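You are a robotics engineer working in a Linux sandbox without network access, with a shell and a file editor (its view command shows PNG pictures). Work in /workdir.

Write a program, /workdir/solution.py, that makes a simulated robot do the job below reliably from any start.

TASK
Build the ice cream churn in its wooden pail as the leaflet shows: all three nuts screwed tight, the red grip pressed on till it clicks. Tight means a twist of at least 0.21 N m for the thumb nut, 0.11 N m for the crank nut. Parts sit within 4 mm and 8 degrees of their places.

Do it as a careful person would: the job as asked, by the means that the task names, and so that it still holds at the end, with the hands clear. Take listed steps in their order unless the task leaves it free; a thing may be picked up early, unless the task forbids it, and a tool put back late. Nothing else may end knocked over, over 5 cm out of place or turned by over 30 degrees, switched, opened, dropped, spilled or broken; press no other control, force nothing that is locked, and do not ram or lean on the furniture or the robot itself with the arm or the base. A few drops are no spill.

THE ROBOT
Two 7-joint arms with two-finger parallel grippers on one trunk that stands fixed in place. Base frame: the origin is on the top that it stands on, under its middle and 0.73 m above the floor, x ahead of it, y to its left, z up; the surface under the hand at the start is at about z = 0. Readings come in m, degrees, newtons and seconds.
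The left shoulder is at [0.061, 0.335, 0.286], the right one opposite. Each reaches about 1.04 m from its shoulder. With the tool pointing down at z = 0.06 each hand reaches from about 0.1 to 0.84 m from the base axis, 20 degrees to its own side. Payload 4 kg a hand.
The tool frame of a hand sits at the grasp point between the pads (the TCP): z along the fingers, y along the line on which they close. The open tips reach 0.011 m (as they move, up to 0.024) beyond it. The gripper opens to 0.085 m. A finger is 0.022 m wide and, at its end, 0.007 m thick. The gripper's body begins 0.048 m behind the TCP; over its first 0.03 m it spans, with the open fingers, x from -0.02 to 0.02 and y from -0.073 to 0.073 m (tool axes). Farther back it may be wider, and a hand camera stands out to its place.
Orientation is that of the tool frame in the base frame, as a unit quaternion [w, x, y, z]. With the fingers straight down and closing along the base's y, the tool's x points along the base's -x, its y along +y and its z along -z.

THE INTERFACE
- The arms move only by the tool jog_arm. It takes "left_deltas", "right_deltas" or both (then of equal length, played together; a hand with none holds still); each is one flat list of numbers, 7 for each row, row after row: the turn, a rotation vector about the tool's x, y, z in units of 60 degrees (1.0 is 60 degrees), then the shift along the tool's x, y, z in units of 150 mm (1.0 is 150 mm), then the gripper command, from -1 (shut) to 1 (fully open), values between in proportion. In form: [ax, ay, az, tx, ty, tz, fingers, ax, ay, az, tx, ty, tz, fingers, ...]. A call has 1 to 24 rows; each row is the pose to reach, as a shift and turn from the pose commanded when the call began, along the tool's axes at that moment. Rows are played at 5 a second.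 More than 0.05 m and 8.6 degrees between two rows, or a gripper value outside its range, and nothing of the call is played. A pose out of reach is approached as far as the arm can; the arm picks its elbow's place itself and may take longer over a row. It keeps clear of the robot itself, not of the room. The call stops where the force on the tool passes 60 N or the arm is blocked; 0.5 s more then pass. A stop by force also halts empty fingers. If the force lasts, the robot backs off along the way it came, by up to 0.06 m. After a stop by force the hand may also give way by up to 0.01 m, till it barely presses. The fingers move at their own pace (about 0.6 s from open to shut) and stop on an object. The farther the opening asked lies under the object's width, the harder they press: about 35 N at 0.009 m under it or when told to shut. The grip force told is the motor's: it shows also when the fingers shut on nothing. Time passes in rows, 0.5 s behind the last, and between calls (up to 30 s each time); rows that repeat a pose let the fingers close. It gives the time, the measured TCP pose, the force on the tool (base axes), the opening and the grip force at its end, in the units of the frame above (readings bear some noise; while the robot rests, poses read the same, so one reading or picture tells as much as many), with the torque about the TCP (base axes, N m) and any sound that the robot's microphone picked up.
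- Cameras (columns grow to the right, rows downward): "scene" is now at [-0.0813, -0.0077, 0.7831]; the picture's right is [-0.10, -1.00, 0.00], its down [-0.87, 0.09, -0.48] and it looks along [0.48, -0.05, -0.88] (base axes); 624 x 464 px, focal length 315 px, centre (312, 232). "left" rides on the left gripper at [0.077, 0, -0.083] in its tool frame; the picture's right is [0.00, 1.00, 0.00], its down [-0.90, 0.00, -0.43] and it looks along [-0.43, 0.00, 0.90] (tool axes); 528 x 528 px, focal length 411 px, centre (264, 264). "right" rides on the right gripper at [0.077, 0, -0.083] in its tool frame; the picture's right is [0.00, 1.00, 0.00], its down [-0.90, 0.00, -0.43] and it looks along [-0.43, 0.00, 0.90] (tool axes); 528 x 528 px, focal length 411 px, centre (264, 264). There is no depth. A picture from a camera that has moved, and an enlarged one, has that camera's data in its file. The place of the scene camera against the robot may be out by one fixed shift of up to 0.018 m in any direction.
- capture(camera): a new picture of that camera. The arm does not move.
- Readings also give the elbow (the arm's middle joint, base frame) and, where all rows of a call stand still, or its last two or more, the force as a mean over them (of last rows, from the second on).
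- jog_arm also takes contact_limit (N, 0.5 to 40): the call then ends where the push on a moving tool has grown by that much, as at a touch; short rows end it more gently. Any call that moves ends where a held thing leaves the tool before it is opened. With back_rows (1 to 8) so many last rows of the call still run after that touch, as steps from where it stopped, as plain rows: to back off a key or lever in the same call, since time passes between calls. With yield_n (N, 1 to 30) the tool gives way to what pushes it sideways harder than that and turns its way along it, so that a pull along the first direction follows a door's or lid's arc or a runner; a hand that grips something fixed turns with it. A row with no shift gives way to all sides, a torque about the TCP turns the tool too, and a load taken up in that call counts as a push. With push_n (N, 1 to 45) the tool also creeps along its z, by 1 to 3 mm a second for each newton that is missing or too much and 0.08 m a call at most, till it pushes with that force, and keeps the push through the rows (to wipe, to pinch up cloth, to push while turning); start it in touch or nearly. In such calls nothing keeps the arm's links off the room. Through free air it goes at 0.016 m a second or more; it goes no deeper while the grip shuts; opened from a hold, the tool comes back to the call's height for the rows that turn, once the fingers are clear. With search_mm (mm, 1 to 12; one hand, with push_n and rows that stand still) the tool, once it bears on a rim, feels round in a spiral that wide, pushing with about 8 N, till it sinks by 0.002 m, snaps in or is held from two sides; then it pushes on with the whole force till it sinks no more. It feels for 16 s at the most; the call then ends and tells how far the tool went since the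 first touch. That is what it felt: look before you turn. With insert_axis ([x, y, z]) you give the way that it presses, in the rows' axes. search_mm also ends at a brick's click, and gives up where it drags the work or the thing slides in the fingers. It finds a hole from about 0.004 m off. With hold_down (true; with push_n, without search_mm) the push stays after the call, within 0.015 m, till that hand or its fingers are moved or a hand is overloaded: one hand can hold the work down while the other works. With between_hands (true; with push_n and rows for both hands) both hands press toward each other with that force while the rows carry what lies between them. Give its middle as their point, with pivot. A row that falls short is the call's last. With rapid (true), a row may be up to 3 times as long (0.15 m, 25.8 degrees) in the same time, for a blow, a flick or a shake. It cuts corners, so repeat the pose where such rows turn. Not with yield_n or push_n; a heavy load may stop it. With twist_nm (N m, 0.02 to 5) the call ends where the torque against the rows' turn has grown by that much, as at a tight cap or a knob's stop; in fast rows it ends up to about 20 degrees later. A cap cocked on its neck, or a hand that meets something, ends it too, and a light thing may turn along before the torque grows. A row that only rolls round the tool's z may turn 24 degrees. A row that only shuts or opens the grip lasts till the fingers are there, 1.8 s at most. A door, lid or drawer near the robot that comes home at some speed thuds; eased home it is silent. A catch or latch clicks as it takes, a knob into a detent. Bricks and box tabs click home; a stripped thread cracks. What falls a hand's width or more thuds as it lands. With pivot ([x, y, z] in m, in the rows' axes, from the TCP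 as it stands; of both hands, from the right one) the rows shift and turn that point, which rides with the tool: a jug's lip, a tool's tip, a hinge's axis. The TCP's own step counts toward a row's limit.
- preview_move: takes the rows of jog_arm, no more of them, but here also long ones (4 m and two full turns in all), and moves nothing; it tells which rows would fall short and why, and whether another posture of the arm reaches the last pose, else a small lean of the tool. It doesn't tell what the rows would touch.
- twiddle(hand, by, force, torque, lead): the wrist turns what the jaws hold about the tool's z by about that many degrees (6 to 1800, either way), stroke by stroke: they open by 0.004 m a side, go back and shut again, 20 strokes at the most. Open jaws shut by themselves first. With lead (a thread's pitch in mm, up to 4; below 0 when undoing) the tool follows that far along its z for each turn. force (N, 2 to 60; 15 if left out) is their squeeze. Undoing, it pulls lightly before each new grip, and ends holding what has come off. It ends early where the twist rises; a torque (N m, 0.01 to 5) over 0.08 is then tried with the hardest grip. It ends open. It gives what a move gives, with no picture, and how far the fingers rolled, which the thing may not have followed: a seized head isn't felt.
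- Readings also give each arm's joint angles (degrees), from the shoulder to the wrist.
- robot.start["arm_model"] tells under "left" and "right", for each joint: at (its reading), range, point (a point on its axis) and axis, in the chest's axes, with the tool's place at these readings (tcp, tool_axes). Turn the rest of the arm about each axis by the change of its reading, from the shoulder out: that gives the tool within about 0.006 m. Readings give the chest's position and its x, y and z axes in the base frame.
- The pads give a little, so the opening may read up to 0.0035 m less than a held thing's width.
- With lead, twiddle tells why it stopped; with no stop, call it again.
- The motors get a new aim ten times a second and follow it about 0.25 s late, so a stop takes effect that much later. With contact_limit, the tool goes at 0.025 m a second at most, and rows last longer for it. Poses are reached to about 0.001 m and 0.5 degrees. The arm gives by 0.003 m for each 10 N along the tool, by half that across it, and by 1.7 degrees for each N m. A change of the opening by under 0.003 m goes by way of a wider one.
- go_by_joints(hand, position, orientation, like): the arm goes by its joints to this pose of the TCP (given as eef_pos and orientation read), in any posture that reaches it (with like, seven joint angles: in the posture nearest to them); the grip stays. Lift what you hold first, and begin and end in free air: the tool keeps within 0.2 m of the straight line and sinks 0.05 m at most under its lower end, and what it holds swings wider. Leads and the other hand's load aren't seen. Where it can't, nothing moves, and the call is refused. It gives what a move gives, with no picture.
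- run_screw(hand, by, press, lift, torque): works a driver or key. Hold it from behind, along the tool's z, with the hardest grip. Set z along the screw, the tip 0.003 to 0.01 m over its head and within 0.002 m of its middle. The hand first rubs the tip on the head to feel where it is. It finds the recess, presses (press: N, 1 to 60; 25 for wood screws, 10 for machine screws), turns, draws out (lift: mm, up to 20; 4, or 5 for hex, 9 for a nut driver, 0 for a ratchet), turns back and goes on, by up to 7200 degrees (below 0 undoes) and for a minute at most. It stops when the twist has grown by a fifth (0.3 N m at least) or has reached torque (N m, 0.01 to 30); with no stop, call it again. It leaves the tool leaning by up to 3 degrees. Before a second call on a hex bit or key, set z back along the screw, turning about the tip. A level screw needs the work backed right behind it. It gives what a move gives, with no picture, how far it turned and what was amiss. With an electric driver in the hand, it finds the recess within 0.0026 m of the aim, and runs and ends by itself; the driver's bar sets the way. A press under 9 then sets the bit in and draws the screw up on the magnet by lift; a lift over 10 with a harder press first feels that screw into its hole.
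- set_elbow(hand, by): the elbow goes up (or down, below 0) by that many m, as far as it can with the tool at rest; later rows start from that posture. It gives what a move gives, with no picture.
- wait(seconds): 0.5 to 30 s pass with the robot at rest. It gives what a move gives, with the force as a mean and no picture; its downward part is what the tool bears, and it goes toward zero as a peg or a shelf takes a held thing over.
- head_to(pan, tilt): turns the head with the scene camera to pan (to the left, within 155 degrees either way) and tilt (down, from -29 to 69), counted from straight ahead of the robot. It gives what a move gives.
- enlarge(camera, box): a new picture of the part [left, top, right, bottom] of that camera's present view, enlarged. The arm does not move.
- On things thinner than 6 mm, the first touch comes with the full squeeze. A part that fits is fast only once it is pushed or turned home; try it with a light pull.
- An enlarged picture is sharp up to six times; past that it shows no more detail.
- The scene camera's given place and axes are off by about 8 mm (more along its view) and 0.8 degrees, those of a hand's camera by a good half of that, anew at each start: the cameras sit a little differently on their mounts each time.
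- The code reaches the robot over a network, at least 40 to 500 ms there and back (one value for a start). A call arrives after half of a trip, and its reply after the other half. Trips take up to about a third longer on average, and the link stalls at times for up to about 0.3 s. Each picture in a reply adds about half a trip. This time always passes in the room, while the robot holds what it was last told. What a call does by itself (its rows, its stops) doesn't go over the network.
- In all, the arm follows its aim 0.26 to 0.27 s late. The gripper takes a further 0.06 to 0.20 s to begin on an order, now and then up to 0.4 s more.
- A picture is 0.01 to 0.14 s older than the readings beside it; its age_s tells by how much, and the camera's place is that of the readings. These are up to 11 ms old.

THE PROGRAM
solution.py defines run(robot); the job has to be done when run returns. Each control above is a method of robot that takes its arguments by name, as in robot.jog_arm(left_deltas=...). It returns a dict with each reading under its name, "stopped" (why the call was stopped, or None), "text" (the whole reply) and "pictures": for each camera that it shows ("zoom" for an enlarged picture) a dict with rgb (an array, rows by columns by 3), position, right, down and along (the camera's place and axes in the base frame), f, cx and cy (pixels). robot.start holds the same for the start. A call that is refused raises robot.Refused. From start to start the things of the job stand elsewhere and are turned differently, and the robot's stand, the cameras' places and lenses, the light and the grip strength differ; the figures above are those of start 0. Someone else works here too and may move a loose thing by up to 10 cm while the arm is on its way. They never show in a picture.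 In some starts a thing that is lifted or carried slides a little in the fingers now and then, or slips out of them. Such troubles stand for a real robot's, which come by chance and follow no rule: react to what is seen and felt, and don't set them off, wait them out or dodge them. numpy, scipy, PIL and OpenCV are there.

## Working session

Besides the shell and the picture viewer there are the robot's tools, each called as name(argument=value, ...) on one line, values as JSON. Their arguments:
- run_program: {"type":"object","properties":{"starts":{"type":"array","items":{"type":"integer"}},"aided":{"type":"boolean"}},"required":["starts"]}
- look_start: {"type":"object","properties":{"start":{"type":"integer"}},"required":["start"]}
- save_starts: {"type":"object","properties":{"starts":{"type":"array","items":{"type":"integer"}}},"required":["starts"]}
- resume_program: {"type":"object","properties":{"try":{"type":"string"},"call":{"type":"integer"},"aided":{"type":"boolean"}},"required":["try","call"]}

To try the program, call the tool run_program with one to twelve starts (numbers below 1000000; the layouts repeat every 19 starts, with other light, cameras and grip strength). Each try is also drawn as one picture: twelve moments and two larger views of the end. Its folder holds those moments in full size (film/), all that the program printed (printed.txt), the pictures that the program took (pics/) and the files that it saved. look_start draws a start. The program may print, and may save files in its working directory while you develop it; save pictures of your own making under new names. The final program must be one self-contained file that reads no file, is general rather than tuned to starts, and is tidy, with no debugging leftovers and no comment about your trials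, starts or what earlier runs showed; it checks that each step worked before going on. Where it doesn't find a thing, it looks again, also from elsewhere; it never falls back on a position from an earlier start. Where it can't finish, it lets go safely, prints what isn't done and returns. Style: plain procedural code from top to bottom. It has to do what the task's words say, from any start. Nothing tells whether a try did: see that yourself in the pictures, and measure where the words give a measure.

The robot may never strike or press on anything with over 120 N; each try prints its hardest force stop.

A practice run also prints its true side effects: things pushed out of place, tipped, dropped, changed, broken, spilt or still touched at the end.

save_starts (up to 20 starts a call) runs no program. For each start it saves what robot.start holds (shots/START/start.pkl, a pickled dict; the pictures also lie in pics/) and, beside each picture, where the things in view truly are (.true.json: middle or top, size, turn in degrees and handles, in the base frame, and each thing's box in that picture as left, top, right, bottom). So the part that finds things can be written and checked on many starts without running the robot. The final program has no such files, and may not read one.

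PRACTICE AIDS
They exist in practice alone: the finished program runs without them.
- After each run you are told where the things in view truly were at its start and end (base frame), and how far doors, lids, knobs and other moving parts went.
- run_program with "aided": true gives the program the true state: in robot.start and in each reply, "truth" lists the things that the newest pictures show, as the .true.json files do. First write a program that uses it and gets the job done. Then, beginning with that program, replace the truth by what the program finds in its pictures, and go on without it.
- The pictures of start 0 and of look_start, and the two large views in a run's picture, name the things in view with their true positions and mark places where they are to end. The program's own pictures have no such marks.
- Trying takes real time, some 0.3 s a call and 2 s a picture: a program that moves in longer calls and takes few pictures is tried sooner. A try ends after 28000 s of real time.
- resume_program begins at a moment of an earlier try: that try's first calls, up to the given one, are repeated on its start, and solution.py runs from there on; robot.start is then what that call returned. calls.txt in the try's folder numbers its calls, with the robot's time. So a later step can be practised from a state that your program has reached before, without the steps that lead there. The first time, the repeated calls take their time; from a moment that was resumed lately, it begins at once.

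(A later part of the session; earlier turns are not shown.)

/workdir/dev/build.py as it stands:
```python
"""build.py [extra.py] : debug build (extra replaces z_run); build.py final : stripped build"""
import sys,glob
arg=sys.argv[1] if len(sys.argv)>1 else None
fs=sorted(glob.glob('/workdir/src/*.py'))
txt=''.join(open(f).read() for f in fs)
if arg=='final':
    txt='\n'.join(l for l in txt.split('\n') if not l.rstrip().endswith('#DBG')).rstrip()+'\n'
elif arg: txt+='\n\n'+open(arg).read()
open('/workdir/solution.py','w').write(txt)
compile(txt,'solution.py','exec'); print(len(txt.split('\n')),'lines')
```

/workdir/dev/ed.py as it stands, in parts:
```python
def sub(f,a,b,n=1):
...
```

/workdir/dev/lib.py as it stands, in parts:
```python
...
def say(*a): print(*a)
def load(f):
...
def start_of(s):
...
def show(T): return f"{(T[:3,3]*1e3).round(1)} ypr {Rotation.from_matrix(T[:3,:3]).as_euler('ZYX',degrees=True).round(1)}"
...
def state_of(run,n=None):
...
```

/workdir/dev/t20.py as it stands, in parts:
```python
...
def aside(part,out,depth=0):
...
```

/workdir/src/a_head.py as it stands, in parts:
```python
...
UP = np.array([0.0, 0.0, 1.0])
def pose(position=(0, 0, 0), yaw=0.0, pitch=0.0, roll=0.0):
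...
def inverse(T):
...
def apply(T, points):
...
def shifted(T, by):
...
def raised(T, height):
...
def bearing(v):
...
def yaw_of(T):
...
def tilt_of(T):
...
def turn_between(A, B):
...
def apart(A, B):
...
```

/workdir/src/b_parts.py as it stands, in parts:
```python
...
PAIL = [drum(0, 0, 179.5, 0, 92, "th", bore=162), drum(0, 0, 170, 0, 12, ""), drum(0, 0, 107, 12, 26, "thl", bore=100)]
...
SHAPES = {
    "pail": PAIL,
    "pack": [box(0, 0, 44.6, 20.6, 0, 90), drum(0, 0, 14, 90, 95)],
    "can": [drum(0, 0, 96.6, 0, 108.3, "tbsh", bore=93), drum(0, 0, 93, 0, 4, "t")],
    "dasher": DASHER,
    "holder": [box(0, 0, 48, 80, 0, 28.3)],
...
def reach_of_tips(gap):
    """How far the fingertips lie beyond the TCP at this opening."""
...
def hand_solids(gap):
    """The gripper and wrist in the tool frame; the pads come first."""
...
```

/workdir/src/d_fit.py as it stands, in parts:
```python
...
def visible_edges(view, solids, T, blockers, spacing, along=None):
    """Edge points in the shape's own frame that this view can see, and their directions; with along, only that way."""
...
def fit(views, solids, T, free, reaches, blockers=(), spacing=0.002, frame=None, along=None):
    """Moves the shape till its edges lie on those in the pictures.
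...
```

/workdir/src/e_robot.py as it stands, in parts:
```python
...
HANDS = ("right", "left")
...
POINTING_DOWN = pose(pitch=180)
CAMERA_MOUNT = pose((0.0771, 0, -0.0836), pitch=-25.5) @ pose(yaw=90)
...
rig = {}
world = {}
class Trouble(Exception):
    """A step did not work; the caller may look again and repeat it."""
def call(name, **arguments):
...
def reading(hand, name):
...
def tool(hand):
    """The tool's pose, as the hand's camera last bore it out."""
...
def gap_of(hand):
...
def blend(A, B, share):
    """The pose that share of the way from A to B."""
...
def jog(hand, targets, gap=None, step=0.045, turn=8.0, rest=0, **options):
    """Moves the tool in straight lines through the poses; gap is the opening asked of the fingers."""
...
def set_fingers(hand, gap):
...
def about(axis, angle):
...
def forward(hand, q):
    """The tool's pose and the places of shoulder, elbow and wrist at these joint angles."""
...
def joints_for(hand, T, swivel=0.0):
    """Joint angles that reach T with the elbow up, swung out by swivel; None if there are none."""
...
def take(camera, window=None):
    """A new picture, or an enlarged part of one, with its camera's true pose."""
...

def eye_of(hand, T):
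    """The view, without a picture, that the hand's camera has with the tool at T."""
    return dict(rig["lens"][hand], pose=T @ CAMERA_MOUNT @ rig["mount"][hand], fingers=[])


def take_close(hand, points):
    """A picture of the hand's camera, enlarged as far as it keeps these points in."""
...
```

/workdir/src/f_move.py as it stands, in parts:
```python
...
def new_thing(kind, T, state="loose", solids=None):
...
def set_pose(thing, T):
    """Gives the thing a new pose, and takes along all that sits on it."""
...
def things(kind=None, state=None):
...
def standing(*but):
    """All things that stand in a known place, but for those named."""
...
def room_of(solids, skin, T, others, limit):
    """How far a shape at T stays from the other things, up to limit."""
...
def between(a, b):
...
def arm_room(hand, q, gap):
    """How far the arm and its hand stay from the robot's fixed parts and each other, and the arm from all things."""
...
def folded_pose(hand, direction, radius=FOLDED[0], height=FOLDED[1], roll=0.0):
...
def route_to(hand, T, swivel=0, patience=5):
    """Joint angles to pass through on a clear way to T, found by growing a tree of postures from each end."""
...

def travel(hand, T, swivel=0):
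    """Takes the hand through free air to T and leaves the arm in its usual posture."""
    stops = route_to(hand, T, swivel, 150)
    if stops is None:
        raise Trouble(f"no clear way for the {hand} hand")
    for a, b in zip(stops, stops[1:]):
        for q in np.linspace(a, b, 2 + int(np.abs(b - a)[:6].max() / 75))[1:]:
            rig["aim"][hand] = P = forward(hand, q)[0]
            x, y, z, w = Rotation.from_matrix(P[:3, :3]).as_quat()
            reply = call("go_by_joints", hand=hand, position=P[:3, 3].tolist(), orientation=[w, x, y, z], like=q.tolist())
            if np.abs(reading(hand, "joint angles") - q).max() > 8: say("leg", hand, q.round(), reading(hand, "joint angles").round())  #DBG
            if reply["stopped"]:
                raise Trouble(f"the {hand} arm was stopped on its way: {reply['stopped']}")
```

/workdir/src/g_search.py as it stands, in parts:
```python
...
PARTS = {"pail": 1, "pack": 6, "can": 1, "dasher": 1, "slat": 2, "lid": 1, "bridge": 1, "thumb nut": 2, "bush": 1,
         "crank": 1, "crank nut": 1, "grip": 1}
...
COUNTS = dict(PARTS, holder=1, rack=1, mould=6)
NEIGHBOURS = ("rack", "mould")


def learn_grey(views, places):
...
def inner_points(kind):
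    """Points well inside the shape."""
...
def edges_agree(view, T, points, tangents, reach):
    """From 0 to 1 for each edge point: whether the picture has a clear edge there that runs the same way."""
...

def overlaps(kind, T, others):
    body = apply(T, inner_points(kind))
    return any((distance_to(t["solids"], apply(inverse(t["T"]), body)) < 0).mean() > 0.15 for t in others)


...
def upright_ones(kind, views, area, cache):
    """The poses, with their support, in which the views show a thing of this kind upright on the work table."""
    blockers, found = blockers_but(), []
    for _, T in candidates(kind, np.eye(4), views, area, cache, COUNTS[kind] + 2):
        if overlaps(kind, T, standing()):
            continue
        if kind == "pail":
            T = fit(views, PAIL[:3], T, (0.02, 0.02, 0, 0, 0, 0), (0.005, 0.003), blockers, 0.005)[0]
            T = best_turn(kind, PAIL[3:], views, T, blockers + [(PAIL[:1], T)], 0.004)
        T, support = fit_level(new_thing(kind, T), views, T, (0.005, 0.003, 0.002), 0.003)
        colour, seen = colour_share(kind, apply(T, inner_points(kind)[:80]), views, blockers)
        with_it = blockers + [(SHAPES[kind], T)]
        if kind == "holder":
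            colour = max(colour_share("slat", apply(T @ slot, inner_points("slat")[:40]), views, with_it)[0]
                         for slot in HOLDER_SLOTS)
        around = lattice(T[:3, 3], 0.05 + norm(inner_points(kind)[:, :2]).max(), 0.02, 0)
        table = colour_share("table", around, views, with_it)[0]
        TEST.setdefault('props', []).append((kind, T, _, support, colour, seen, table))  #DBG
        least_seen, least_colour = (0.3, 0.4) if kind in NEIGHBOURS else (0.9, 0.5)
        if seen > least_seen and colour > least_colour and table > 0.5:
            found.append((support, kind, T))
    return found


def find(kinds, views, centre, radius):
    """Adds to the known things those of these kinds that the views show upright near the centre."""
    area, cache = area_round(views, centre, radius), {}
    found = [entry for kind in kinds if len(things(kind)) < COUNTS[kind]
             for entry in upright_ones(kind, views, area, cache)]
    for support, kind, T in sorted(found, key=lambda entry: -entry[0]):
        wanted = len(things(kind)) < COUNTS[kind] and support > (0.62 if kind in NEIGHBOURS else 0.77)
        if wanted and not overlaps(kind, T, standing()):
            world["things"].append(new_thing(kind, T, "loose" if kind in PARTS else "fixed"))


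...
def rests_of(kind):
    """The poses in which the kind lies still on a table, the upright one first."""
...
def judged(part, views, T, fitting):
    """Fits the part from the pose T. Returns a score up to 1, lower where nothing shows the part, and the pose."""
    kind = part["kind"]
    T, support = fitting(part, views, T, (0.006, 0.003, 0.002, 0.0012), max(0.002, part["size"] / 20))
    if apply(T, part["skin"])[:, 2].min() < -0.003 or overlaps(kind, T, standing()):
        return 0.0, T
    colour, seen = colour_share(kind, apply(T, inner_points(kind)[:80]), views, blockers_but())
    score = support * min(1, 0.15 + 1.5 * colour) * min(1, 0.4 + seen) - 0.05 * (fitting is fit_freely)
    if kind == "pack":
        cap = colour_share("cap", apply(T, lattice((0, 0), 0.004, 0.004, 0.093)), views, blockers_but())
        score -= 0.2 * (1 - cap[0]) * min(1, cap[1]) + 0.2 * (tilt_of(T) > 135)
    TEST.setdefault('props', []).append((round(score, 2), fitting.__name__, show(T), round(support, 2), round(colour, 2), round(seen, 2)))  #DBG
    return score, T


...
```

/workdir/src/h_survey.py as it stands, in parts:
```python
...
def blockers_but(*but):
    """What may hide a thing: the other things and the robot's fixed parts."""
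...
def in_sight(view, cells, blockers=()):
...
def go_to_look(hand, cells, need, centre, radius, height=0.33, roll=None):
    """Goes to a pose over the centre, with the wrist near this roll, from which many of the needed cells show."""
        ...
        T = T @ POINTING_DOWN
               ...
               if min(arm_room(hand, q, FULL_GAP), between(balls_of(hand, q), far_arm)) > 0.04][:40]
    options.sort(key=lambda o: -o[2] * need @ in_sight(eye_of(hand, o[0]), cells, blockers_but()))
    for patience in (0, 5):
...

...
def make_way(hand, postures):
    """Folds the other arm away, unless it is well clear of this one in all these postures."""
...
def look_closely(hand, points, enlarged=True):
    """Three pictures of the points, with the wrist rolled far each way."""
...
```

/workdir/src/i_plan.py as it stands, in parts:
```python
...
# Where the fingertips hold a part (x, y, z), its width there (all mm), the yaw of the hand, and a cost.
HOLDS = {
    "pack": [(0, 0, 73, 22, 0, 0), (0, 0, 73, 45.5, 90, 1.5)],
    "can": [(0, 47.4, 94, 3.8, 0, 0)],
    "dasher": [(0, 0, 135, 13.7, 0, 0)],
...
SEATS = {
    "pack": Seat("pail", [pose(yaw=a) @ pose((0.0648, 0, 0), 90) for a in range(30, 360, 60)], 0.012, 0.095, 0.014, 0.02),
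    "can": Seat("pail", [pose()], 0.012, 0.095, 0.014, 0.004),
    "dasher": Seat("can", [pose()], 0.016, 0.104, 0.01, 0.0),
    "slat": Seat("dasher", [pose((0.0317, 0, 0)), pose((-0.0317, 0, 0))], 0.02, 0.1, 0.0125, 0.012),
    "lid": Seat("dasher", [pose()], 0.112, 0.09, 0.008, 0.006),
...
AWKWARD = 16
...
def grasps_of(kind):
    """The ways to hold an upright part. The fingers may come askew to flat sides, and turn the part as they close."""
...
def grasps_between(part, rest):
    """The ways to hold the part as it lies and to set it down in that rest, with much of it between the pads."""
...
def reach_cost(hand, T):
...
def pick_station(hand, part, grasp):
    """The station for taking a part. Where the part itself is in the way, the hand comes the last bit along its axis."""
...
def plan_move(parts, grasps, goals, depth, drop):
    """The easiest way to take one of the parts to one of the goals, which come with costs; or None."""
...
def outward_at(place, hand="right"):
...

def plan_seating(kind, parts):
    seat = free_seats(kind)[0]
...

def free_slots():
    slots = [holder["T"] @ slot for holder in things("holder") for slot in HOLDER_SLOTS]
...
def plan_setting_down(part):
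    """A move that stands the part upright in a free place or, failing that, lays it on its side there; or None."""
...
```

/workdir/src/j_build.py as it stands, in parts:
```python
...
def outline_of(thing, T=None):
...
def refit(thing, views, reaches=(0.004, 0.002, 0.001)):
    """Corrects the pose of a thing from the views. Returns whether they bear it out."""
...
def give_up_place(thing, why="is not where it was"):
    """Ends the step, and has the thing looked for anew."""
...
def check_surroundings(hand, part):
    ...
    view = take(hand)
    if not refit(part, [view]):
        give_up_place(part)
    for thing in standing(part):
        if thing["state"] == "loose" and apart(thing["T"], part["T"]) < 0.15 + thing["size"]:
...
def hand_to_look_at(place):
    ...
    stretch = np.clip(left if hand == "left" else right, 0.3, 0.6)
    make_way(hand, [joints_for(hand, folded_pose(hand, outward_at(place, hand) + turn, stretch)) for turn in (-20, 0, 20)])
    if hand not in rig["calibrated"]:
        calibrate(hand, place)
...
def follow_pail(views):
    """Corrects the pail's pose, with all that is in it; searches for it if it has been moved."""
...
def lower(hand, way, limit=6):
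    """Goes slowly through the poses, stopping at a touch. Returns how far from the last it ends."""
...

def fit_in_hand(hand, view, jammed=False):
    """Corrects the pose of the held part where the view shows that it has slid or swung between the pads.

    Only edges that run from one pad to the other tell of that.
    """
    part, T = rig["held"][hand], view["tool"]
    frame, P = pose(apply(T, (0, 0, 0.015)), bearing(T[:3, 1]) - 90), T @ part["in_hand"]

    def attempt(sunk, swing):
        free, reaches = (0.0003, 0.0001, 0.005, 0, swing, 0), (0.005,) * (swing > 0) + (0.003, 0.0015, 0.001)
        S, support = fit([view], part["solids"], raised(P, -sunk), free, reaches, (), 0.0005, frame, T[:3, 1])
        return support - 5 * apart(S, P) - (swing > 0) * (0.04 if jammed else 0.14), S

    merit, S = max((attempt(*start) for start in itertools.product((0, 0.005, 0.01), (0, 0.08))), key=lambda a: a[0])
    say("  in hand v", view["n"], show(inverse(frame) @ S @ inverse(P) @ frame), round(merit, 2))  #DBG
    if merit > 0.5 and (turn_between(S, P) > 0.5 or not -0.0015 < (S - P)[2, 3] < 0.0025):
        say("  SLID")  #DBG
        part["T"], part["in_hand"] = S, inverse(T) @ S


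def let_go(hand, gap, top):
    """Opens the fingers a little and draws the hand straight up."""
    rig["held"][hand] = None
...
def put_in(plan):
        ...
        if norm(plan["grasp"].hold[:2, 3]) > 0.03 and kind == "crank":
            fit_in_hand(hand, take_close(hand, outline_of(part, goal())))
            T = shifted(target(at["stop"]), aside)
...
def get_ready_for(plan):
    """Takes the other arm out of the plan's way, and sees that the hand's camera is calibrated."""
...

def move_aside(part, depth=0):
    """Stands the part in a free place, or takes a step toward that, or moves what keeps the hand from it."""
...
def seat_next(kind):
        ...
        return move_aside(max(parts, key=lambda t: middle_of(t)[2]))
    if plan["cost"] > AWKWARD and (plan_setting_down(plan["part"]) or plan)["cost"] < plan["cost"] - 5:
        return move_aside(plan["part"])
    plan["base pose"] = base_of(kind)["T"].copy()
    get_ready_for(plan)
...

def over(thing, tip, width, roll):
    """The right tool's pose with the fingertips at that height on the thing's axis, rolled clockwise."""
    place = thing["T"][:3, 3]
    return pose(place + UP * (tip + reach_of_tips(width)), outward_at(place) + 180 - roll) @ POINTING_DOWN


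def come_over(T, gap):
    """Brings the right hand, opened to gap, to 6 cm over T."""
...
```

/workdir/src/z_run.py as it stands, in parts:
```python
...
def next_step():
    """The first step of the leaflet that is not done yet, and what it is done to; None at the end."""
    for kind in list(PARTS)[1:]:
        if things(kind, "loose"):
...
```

View /workdir/view/a.png

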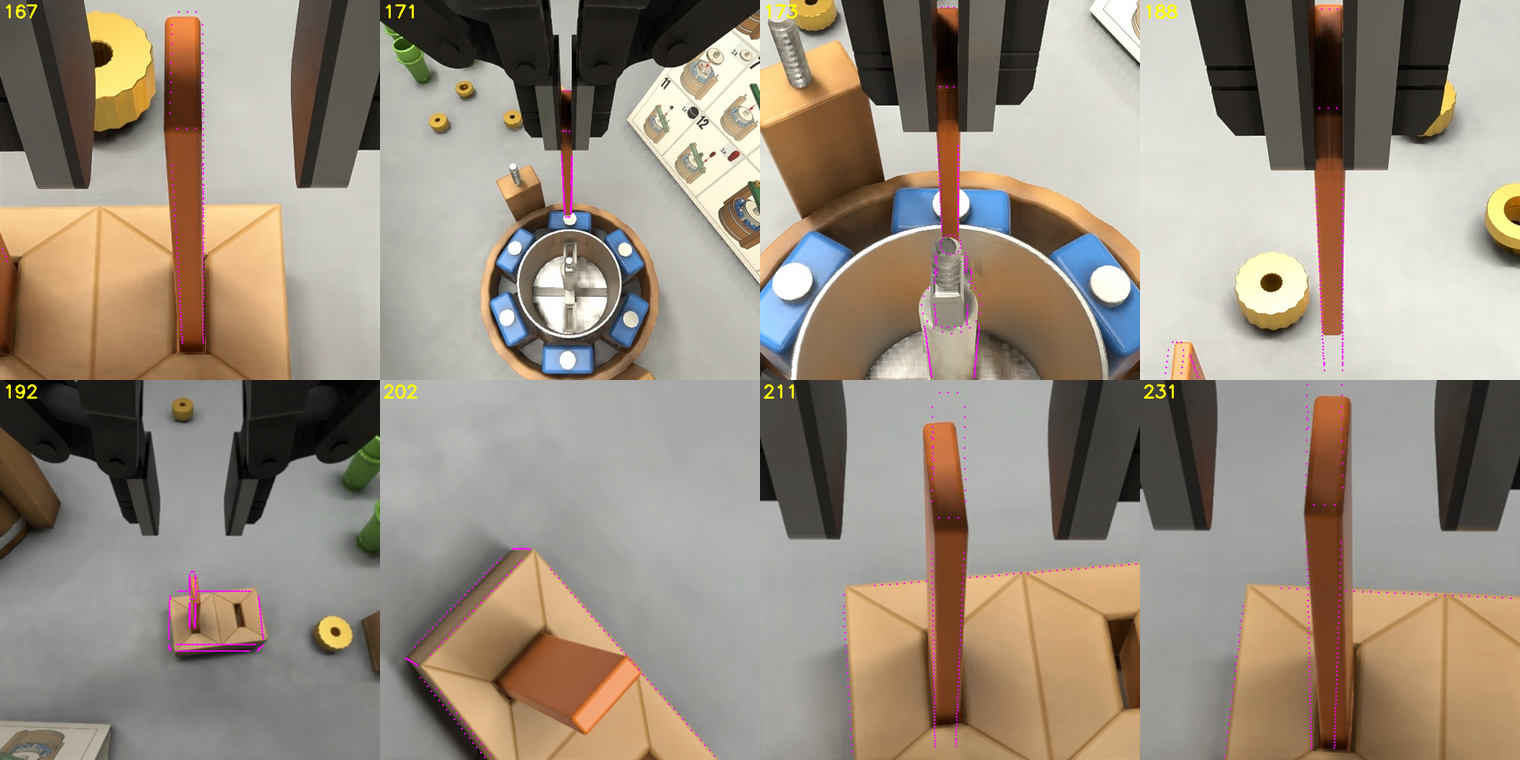

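```bash
cd /workdir; cat > /tmp/e.py <<'E'
exec(open('/workdir/dev/ed.py').read())
f='src/g_search.py'
sub(f,'''def overlaps(kind, T, others):
    body = apply(T, inner_points(kind))
''','''def agreement(kind, T, views, blockers):
    """How closely the edges in the views follow those of the kind at T: about 0.6 or more if they are its own."""
    seen = [(view, *visible_edges(view, SHAPES[kind], T, blockers, 0.003)) for view in views]
    return np.concatenate([[0]] + [edges_agree(view, T, *edges, 0.0015) for view, *edges in seen if len(edges[0])]).mean()


def overlaps(kind, T, others):
    body, others = apply(T, inner_points(kind)), [t for t in others if t["kind"] not in SLOTS_IN.get(kind, ())]
''')
sub(f,'NEIGHBOURS = ("rack", "mould")\n','NEIGHBOURS = ("rack", "mould")\nSLOTS_IN = {"slat": ("holder", "dasher"), "bush": ("bridge",)}\n')
sub(f,'''    """The poses, with their support, in which the views show a thing of this kind upright on the work table."""''','''    """The poses, each with a merit, in which the views show a thing of this kind upright on the work table."""''')
sub(f,'''        least_seen, least_colour = (0.3, 0.4) if kind in NEIGHBOURS else (0.9, 0.5)
        if seen > least_seen and colour > least_colour and table > 0.5:
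            found.append((support, kind, T))
''','''        agree = agreement(kind, T, views, blockers)
        least = (0.62, 0.2, 0.3, 0.4) if kind in NEIGHBOURS else (0.77, 0.6 if kind == "lid" else 0.33, 0.9, 0.5)
        if (np.array([support, agree, seen, colour]) > least).all() and table > 0.5:
            found.append((support + agree + table / 2, kind, T))
''')
sub(f,'''    for support, kind, T in sorted(found, key=lambda entry: -entry[0]):
        wanted = len(things(kind)) < COUNTS[kind] and support > (0.62 if kind in NEIGHBOURS else 0.77)
        if wanted and not overlaps(kind, T, standing()):''','''    for _, kind, T in sorted(found, key=lambda entry: -entry[0]):
        if len(things(kind)) < COUNTS[kind] and not overlaps(kind, T, standing()):''')
sub(f,'''    score = support * min(1, 0.15 + 1.5 * colour)''','''    support = 0.65 * support + 0.5 * min(agreement(kind, T, views, blockers_but()), 0.7)
    score = support * min(1, 0.15 + 1.5 * colour)''')
f='src/e_robot.py'
sub(f,'''def eye_of(hand, T):
    """The view, without a picture, that the hand's camera has with the tool at T."""
    return dict(rig["lens"][hand], pose=T @ CAMERA_MOUNT @ rig["mount"][hand], fingers=[])''','''def eye_of(hand, T, gap=None):
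    """The view, without a picture, that the hand's camera has with the tool at T; with a gap, past the fingers."""
    fingers = [] if gap is None else [(hand_solids(gap)[:9], T)]
    return dict(rig["lens"][hand], pose=T @ CAMERA_MOUNT @ rig["mount"][hand], fingers=fingers)''')
f='src/h_survey.py'
sub(f,'in_sight(eye_of(hand, o[0]), cells, blockers_but()))','in_sight(eye_of(hand, o[0], gap_of(hand)), cells, blockers_but()))')
f='src/f_move.py'
between(f,'def travel',None,'''def turn_joints(hand, a, b, splits=3):
    """Runs the joints from a to b, in halves where that is far or the robot will not take it at once."""
    T = forward(hand, b)[0]
    x, y, z, w = Rotation.from_matrix(T[:3, :3]).as_quat()
    if np.abs(b - a)[:6].max() < 75:
        try:
            reply = call("go_by_joints", hand=hand, position=T[:3, 3].tolist(), orientation=[w, x, y, z], like=b.tolist())
        except Trouble:
            if not splits:
                raise
            splits -= 1
        else:
            rig["aim"][hand] = T
            if np.abs(reading(hand, "joint angles") - b).max() > 8: say("leg", hand, b.round(), reading(hand, "joint angles").round())  #DBG
            if reply["stopped"]:
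                raise Trouble(f"the {hand} arm was stopped on its way: {reply['stopped']}")
            return
    turn_joints(hand, a, (a + b) / 2, splits)
    turn_joints(hand, (a + b) / 2, b, splits)


def travel(hand, T, swivel=0):
    """Takes the hand through free air to T and leaves the arm in its usual posture."""
    stops = route_to(hand, T, swivel, 150)
    if stops is None:
        raise Trouble(f"no clear way for the {hand} hand")
    for a, b in zip(stops, stops[1:]):
        turn_joints(hand, a, b)
''')
f='src/i_plan.py'
sub(f,'''HOLDS = {
''','''HOLDS = {
    "pail": [(0, 85.4, 72, 9, 0, 0)],
''')
sub(f,'def free_slots','''def room_for_nuts(T):
    """How much room the right hand has to turn the thumb nuts of a pail at T, up to what is ample."""
    postures = [joints_for("right", hand_over(apply(T @ stud, (0, 0, 0.173)), 0.03, roll))
                for stud in SEATS["thumb nut"].places for roll in (-100, 0, 100)]
    return min([0.045] + [-1 if q is None else arm_room("right", q, 0.043) for q in postures])


def plan_sliding(pail):
    """A short slide of the pail that gives the hand more room at its nuts, if that is needed; or None."""
    now, goals = room_for_nuts(pail["T"]), []
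    for way, length, turn in itertools.product(range(0, 360, 20), (0.02, 0.04), (-22, -11, 0, 11, 22)) if now < 0.04 else ():
        goal = shifted(pail["T"], length * about("z", way)[:, 0]) @ pose(yaw=turn)
        room = room_for_nuts(goal)
        steps = (blend(pail["T"], goal, share) for share in (1, 0.7, 0.4))
        if room > now + 0.008 and all(room_of(PAIL, pail["skin"], T, standing(pail), 0.02) > 0.01 for T in steps):
            goals.append((goal, (0.045 - room) * 400 + length * 20 + abs(turn) / 30))
    return plan_move([pail], [g for g in grasps_of("pail") if tilt_of(g.hold) > 145], goals, 0, 0) if goals else None


def free_slots''')
sub(f,'def plan_seating','''def hand_over(place, width, roll):
    """The right tool's pose with the fingertips at that place, rolled clockwise."""
    return pose(place + UP * reach_of_tips(width), outward_at(place) + 180 - roll) @ POINTING_DOWN


def plan_seating''')
f='src/j_build.py'
between(f,'def over(thing','def come_over','''def over(thing, tip, width, roll):
    return hand_over(thing["T"][:3, 3] + UP * tip, width, roll)


''')
sub(f,'''    make_way(hand, [joints_for(hand, folded_pose(hand, outward_at(place, hand) + turn, stretch)) for turn in (-20, 0, 20)])
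''','''    poses = [folded_pose(hand, np.clip(outward_at(place, hand), -140, 140) + turn, stretch, 0.33) for turn in (-20, 0, 20)]
    make_way(hand, [joints_for(hand, T) for T in poses])
''')
sub(f,'''    if not refit(part, [view]):
        give_up_place(part)
    for thing''','''    if part["on"] and part["on"]["kind"] == "holder":
        refit(part["on"], [view], (0.008, 0.004, 0.002, 0.001))
    if not (refit(part, [view]) or refit(part, [view], (0.01, 0.006, 0.003, 0.001))):
        give_up_place(part)
    for thing''')
between(f,'def fit_in_hand','def let_go','''def fit_in_hand(hand, view, jammed=False):
    """Corrects the pose of the held part where the view shows that it has slid or, once jammed, swung between the pads.

    Only edges that run from one pad to the other tell of that, and a slat held flat has too few for the swing.
    """
    part, T = rig["held"][hand], view["tool"]
    frame, P = pose(apply(T, (0, 0, 0.015)), bearing(T[:3, 1]) - 90), T @ part["in_hand"]
    swings = (0, 0.08) if jammed and (part["kind"] != "slat" or part["width"] > 0.01) else (0,)

    def attempt(sunk, swing):
        free, reaches = (0.0003, 0.0001, 0.005, 0, swing, 0), (0.005,) * (swing > 0) + (0.003, 0.0015, 0.001)
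        S, support = fit([view], part["solids"], raised(P, -sunk), free, reaches, (), 0.0005, frame, T[:3, 1])
        return support - 5 * apart(S, P) - 0.1 * (swing > 0), S

    merit, S = max((attempt(*start) for start in itertools.product((0, 0.005, 0.01), swings)), key=lambda a: a[0])
    say("  in hand v", view["n"], show(inverse(frame) @ S @ inverse(P) @ frame), round(merit, 2))  #DBG
    if merit > 0.5 and (turn_between(S, P) > 0.5 or not -0.0015 < (S - P)[2, 3] < 0.0025):
        say("  SLID")  #DBG
        part["T"], part["in_hand"] = S, inverse(T) @ S


''')
sub(f,'fit_in_hand(hand, take_close(hand, outline_of(part, goal())))','fit_in_hand(hand, take_close(hand, outline_of(part, goal())), True)')
sub(f,'''    if plan["cost"] > AWKWARD and (plan_setting_down(plan["part"]) or plan)["cost"] < plan["cost"] - 5:
        return move_aside(plan["part"])
''','''    aside = plan["cost"] > AWKWARD and plan_setting_down(plan["part"])
    after = aside and plan_seating(kind, [dict(plan["part"], T=aside["goal"])])
    if after and max(aside["cost"], after["cost"]) < plan["cost"] - 5:
        return move_aside(plan["part"])
''')
sub(f,'def move_aside','''def place_pail():
    """Leaves the pail where it stands, or slides it a little by its rim if the hand needs more room."""
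    pail = things("pail")[0]
    plan = plan_sliding(pail)
    if plan:
        hand, at, G = plan["hand"], plan["pick"], plan["grasp"].hold
        get_ready_for(plan)
        set_fingers(hand, at["gap"])
        travel(hand, raised(pail["T"] @ G, at["top"]), at["swivel"])
        if not refit(pail, [take(hand)]):
            raise Trouble("the pail is not where it was")
        pail["done"] = True
        if lower(hand, [raised(pail["T"] @ G, at["top"]), pail["T"] @ G]) < 0.003:
            set_fingers(hand, 0)
            jog(hand, [plan["goal"] @ G], step=0.004, turn=2, contact_limit=20)
            set_pose(pail, pose((*apply(tool(hand) @ inverse(G), (0, 0, 0))[:2], 0), yaw_of(tool(hand) @ inverse(G))))
        let_go(hand, at["gap"], at["top"])
        follow_pail(look_closely(hand, outline_of(pail)[::4], False))
    pail["done"] = True


def move_aside''')
sub('src/z_run.py','''    for kind in list(PARTS)[1:]:''','''    if not things("pail")[0].get("done"):
        return place_pail,
    for kind in list(PARTS)[1:]:''')
E
python3 /tmp/e.py; cat > dev/t33.py <<'E'
exec(open('/workdir/dev/lib.py').read())
for s in range(19):
    start_of(s); r,w=pickle.load(open(f'/workdir/states/{s if s!=13 else 11}.pkl','rb')) if os.path.exists(f'/workdir/states/{s if s!=13 else 11}.pkl') else (None,None)
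    if not r: print(s,'none'); continue
    rig.update(r); world.update(w); p=things('pail')[0]; t=time.time()
    pl=plan_sliding(p)
    print(s,round(room_for_nuts(p['T']),3),pl and (pl['hand'],round(pl['cost'],1),show(p['T']),show(pl['goal']),round(room_for_nuts(pl['goal']),3),show(pl['grasp'].hold@POINTING_DOWN),round(time.time()-t)),end=' | ' if not pl else '\n')
E
python3 dev/t33.py; cat > dev/t29.py <<'E'
exec(open('/workdir/dev/lib.py').read())
state_of('035_start71',272); 
part=new_thing('slat',pose((0.4597,0.3232,0.0474),-173,64.9,-180)); world['things'].append(part)
print([(t['kind'],t['T'][:2,3].round(3)) for t in standing() if apart(t['T'],part['T'])<0.2])
side = next(rest for rest in rests_of('slat') if 50 < tilt_of(rest) < 130); print(show(side))
for rest in (np.eye(4),side):
    G=grasps_between(part,rest); print(len(G),[sum(reach_cost(h,part['T']@g.hold)<99 for g in G) for h in HANDS],[sum(bool(pick_station(h,part,g)) for g in G if reach_cost(h,part['T']@g.hold)<99) for h in HANDS])
    print(sorted({(round(g.width*1e3),round(180-tilt_of(part['T']@g.hold))) for g in G}))
E
python3 dev/t29.py
```

```text
0 0.045 None | 1 0.045 None | 2 -0.022 ('right', np.float64(9.2), '[ 268.9 -297.2    0. ] ypr [10.2  0.   0. ]', '[ 308.9 -297.2    0. ] ypr [32.2  0.   0. ]', np.float64(0.032), '[  6.3 -85.4  95.5] ypr [180. -15.   0.]', 2)
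3 0.045 None | 4 0.045 None | 5 0.045 None | 6 0.045 None | 7 0.04 None | 8 0.045 None | 9 0.045 None | 10 0.045 None | 11 0.045 None | 12 0.045 None | 13 0.045 None | 14 0.045 None | 15 0.045 None | 16 0.045 None | 17 0.045 None | 18 0.02 ('right', np.float64(3.0), '[ 219.8 -474.7    0. ] ypr [177.6   0.    0. ]', '[ 229.8 -492.     0. ] ypr [-171.4    0.     0. ]', 0.045, '[-0.  85.4 96.3] ypr [ 0. -0.  0.]', 2)
[('mould', array([0.365, 0.46 ])), ('thumb nut', array([0.273, 0.341])), ('thumb nut', array([0.382, 0.287])), ('bush', array([0.335, 0.386])), ('holder', array([0.456, 0.302])), ('slat', array([0.46 , 0.323]))]
[-46.1   0.    2.1] ypr [90.  0. 90.]
144 [np.int64(12), np.int64(84)] [0, 10]
[(5, 25), (5, 40), (5, 55), (5, 70), (5, 85), (20, 90)]
74 [np.int64(14), np.int64(44)] [0, 0]
[(20, 65), (20, 66), (20, 68), (20, 73), (20, 78), (20, 84), (20, 90)]
```

```bash
cd /workdir && ls && wc -l src/*.py && python3 dev/build.py && python3 -c "import ast;ast.parse(open('solution.py').read())"
```

```text
dev
pics
runs
shots
solution.py
src
src_bak1
src_bak2
src_bak3
start0
states
view
    81 src/a_head.py
    64 src/b_parts.py
    99 src/c_geom.py
   139 src/d_fit.py
   232 src/e_robot.py
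   206 src/f_move.py
   352 src/g_search.py
   247 src/h_survey.py
   345 src/i_plan.py
   554 src/j_build.py
    18 src/y_debug.py
    96 src/z_run.py
  2433 total
2434 lines
```

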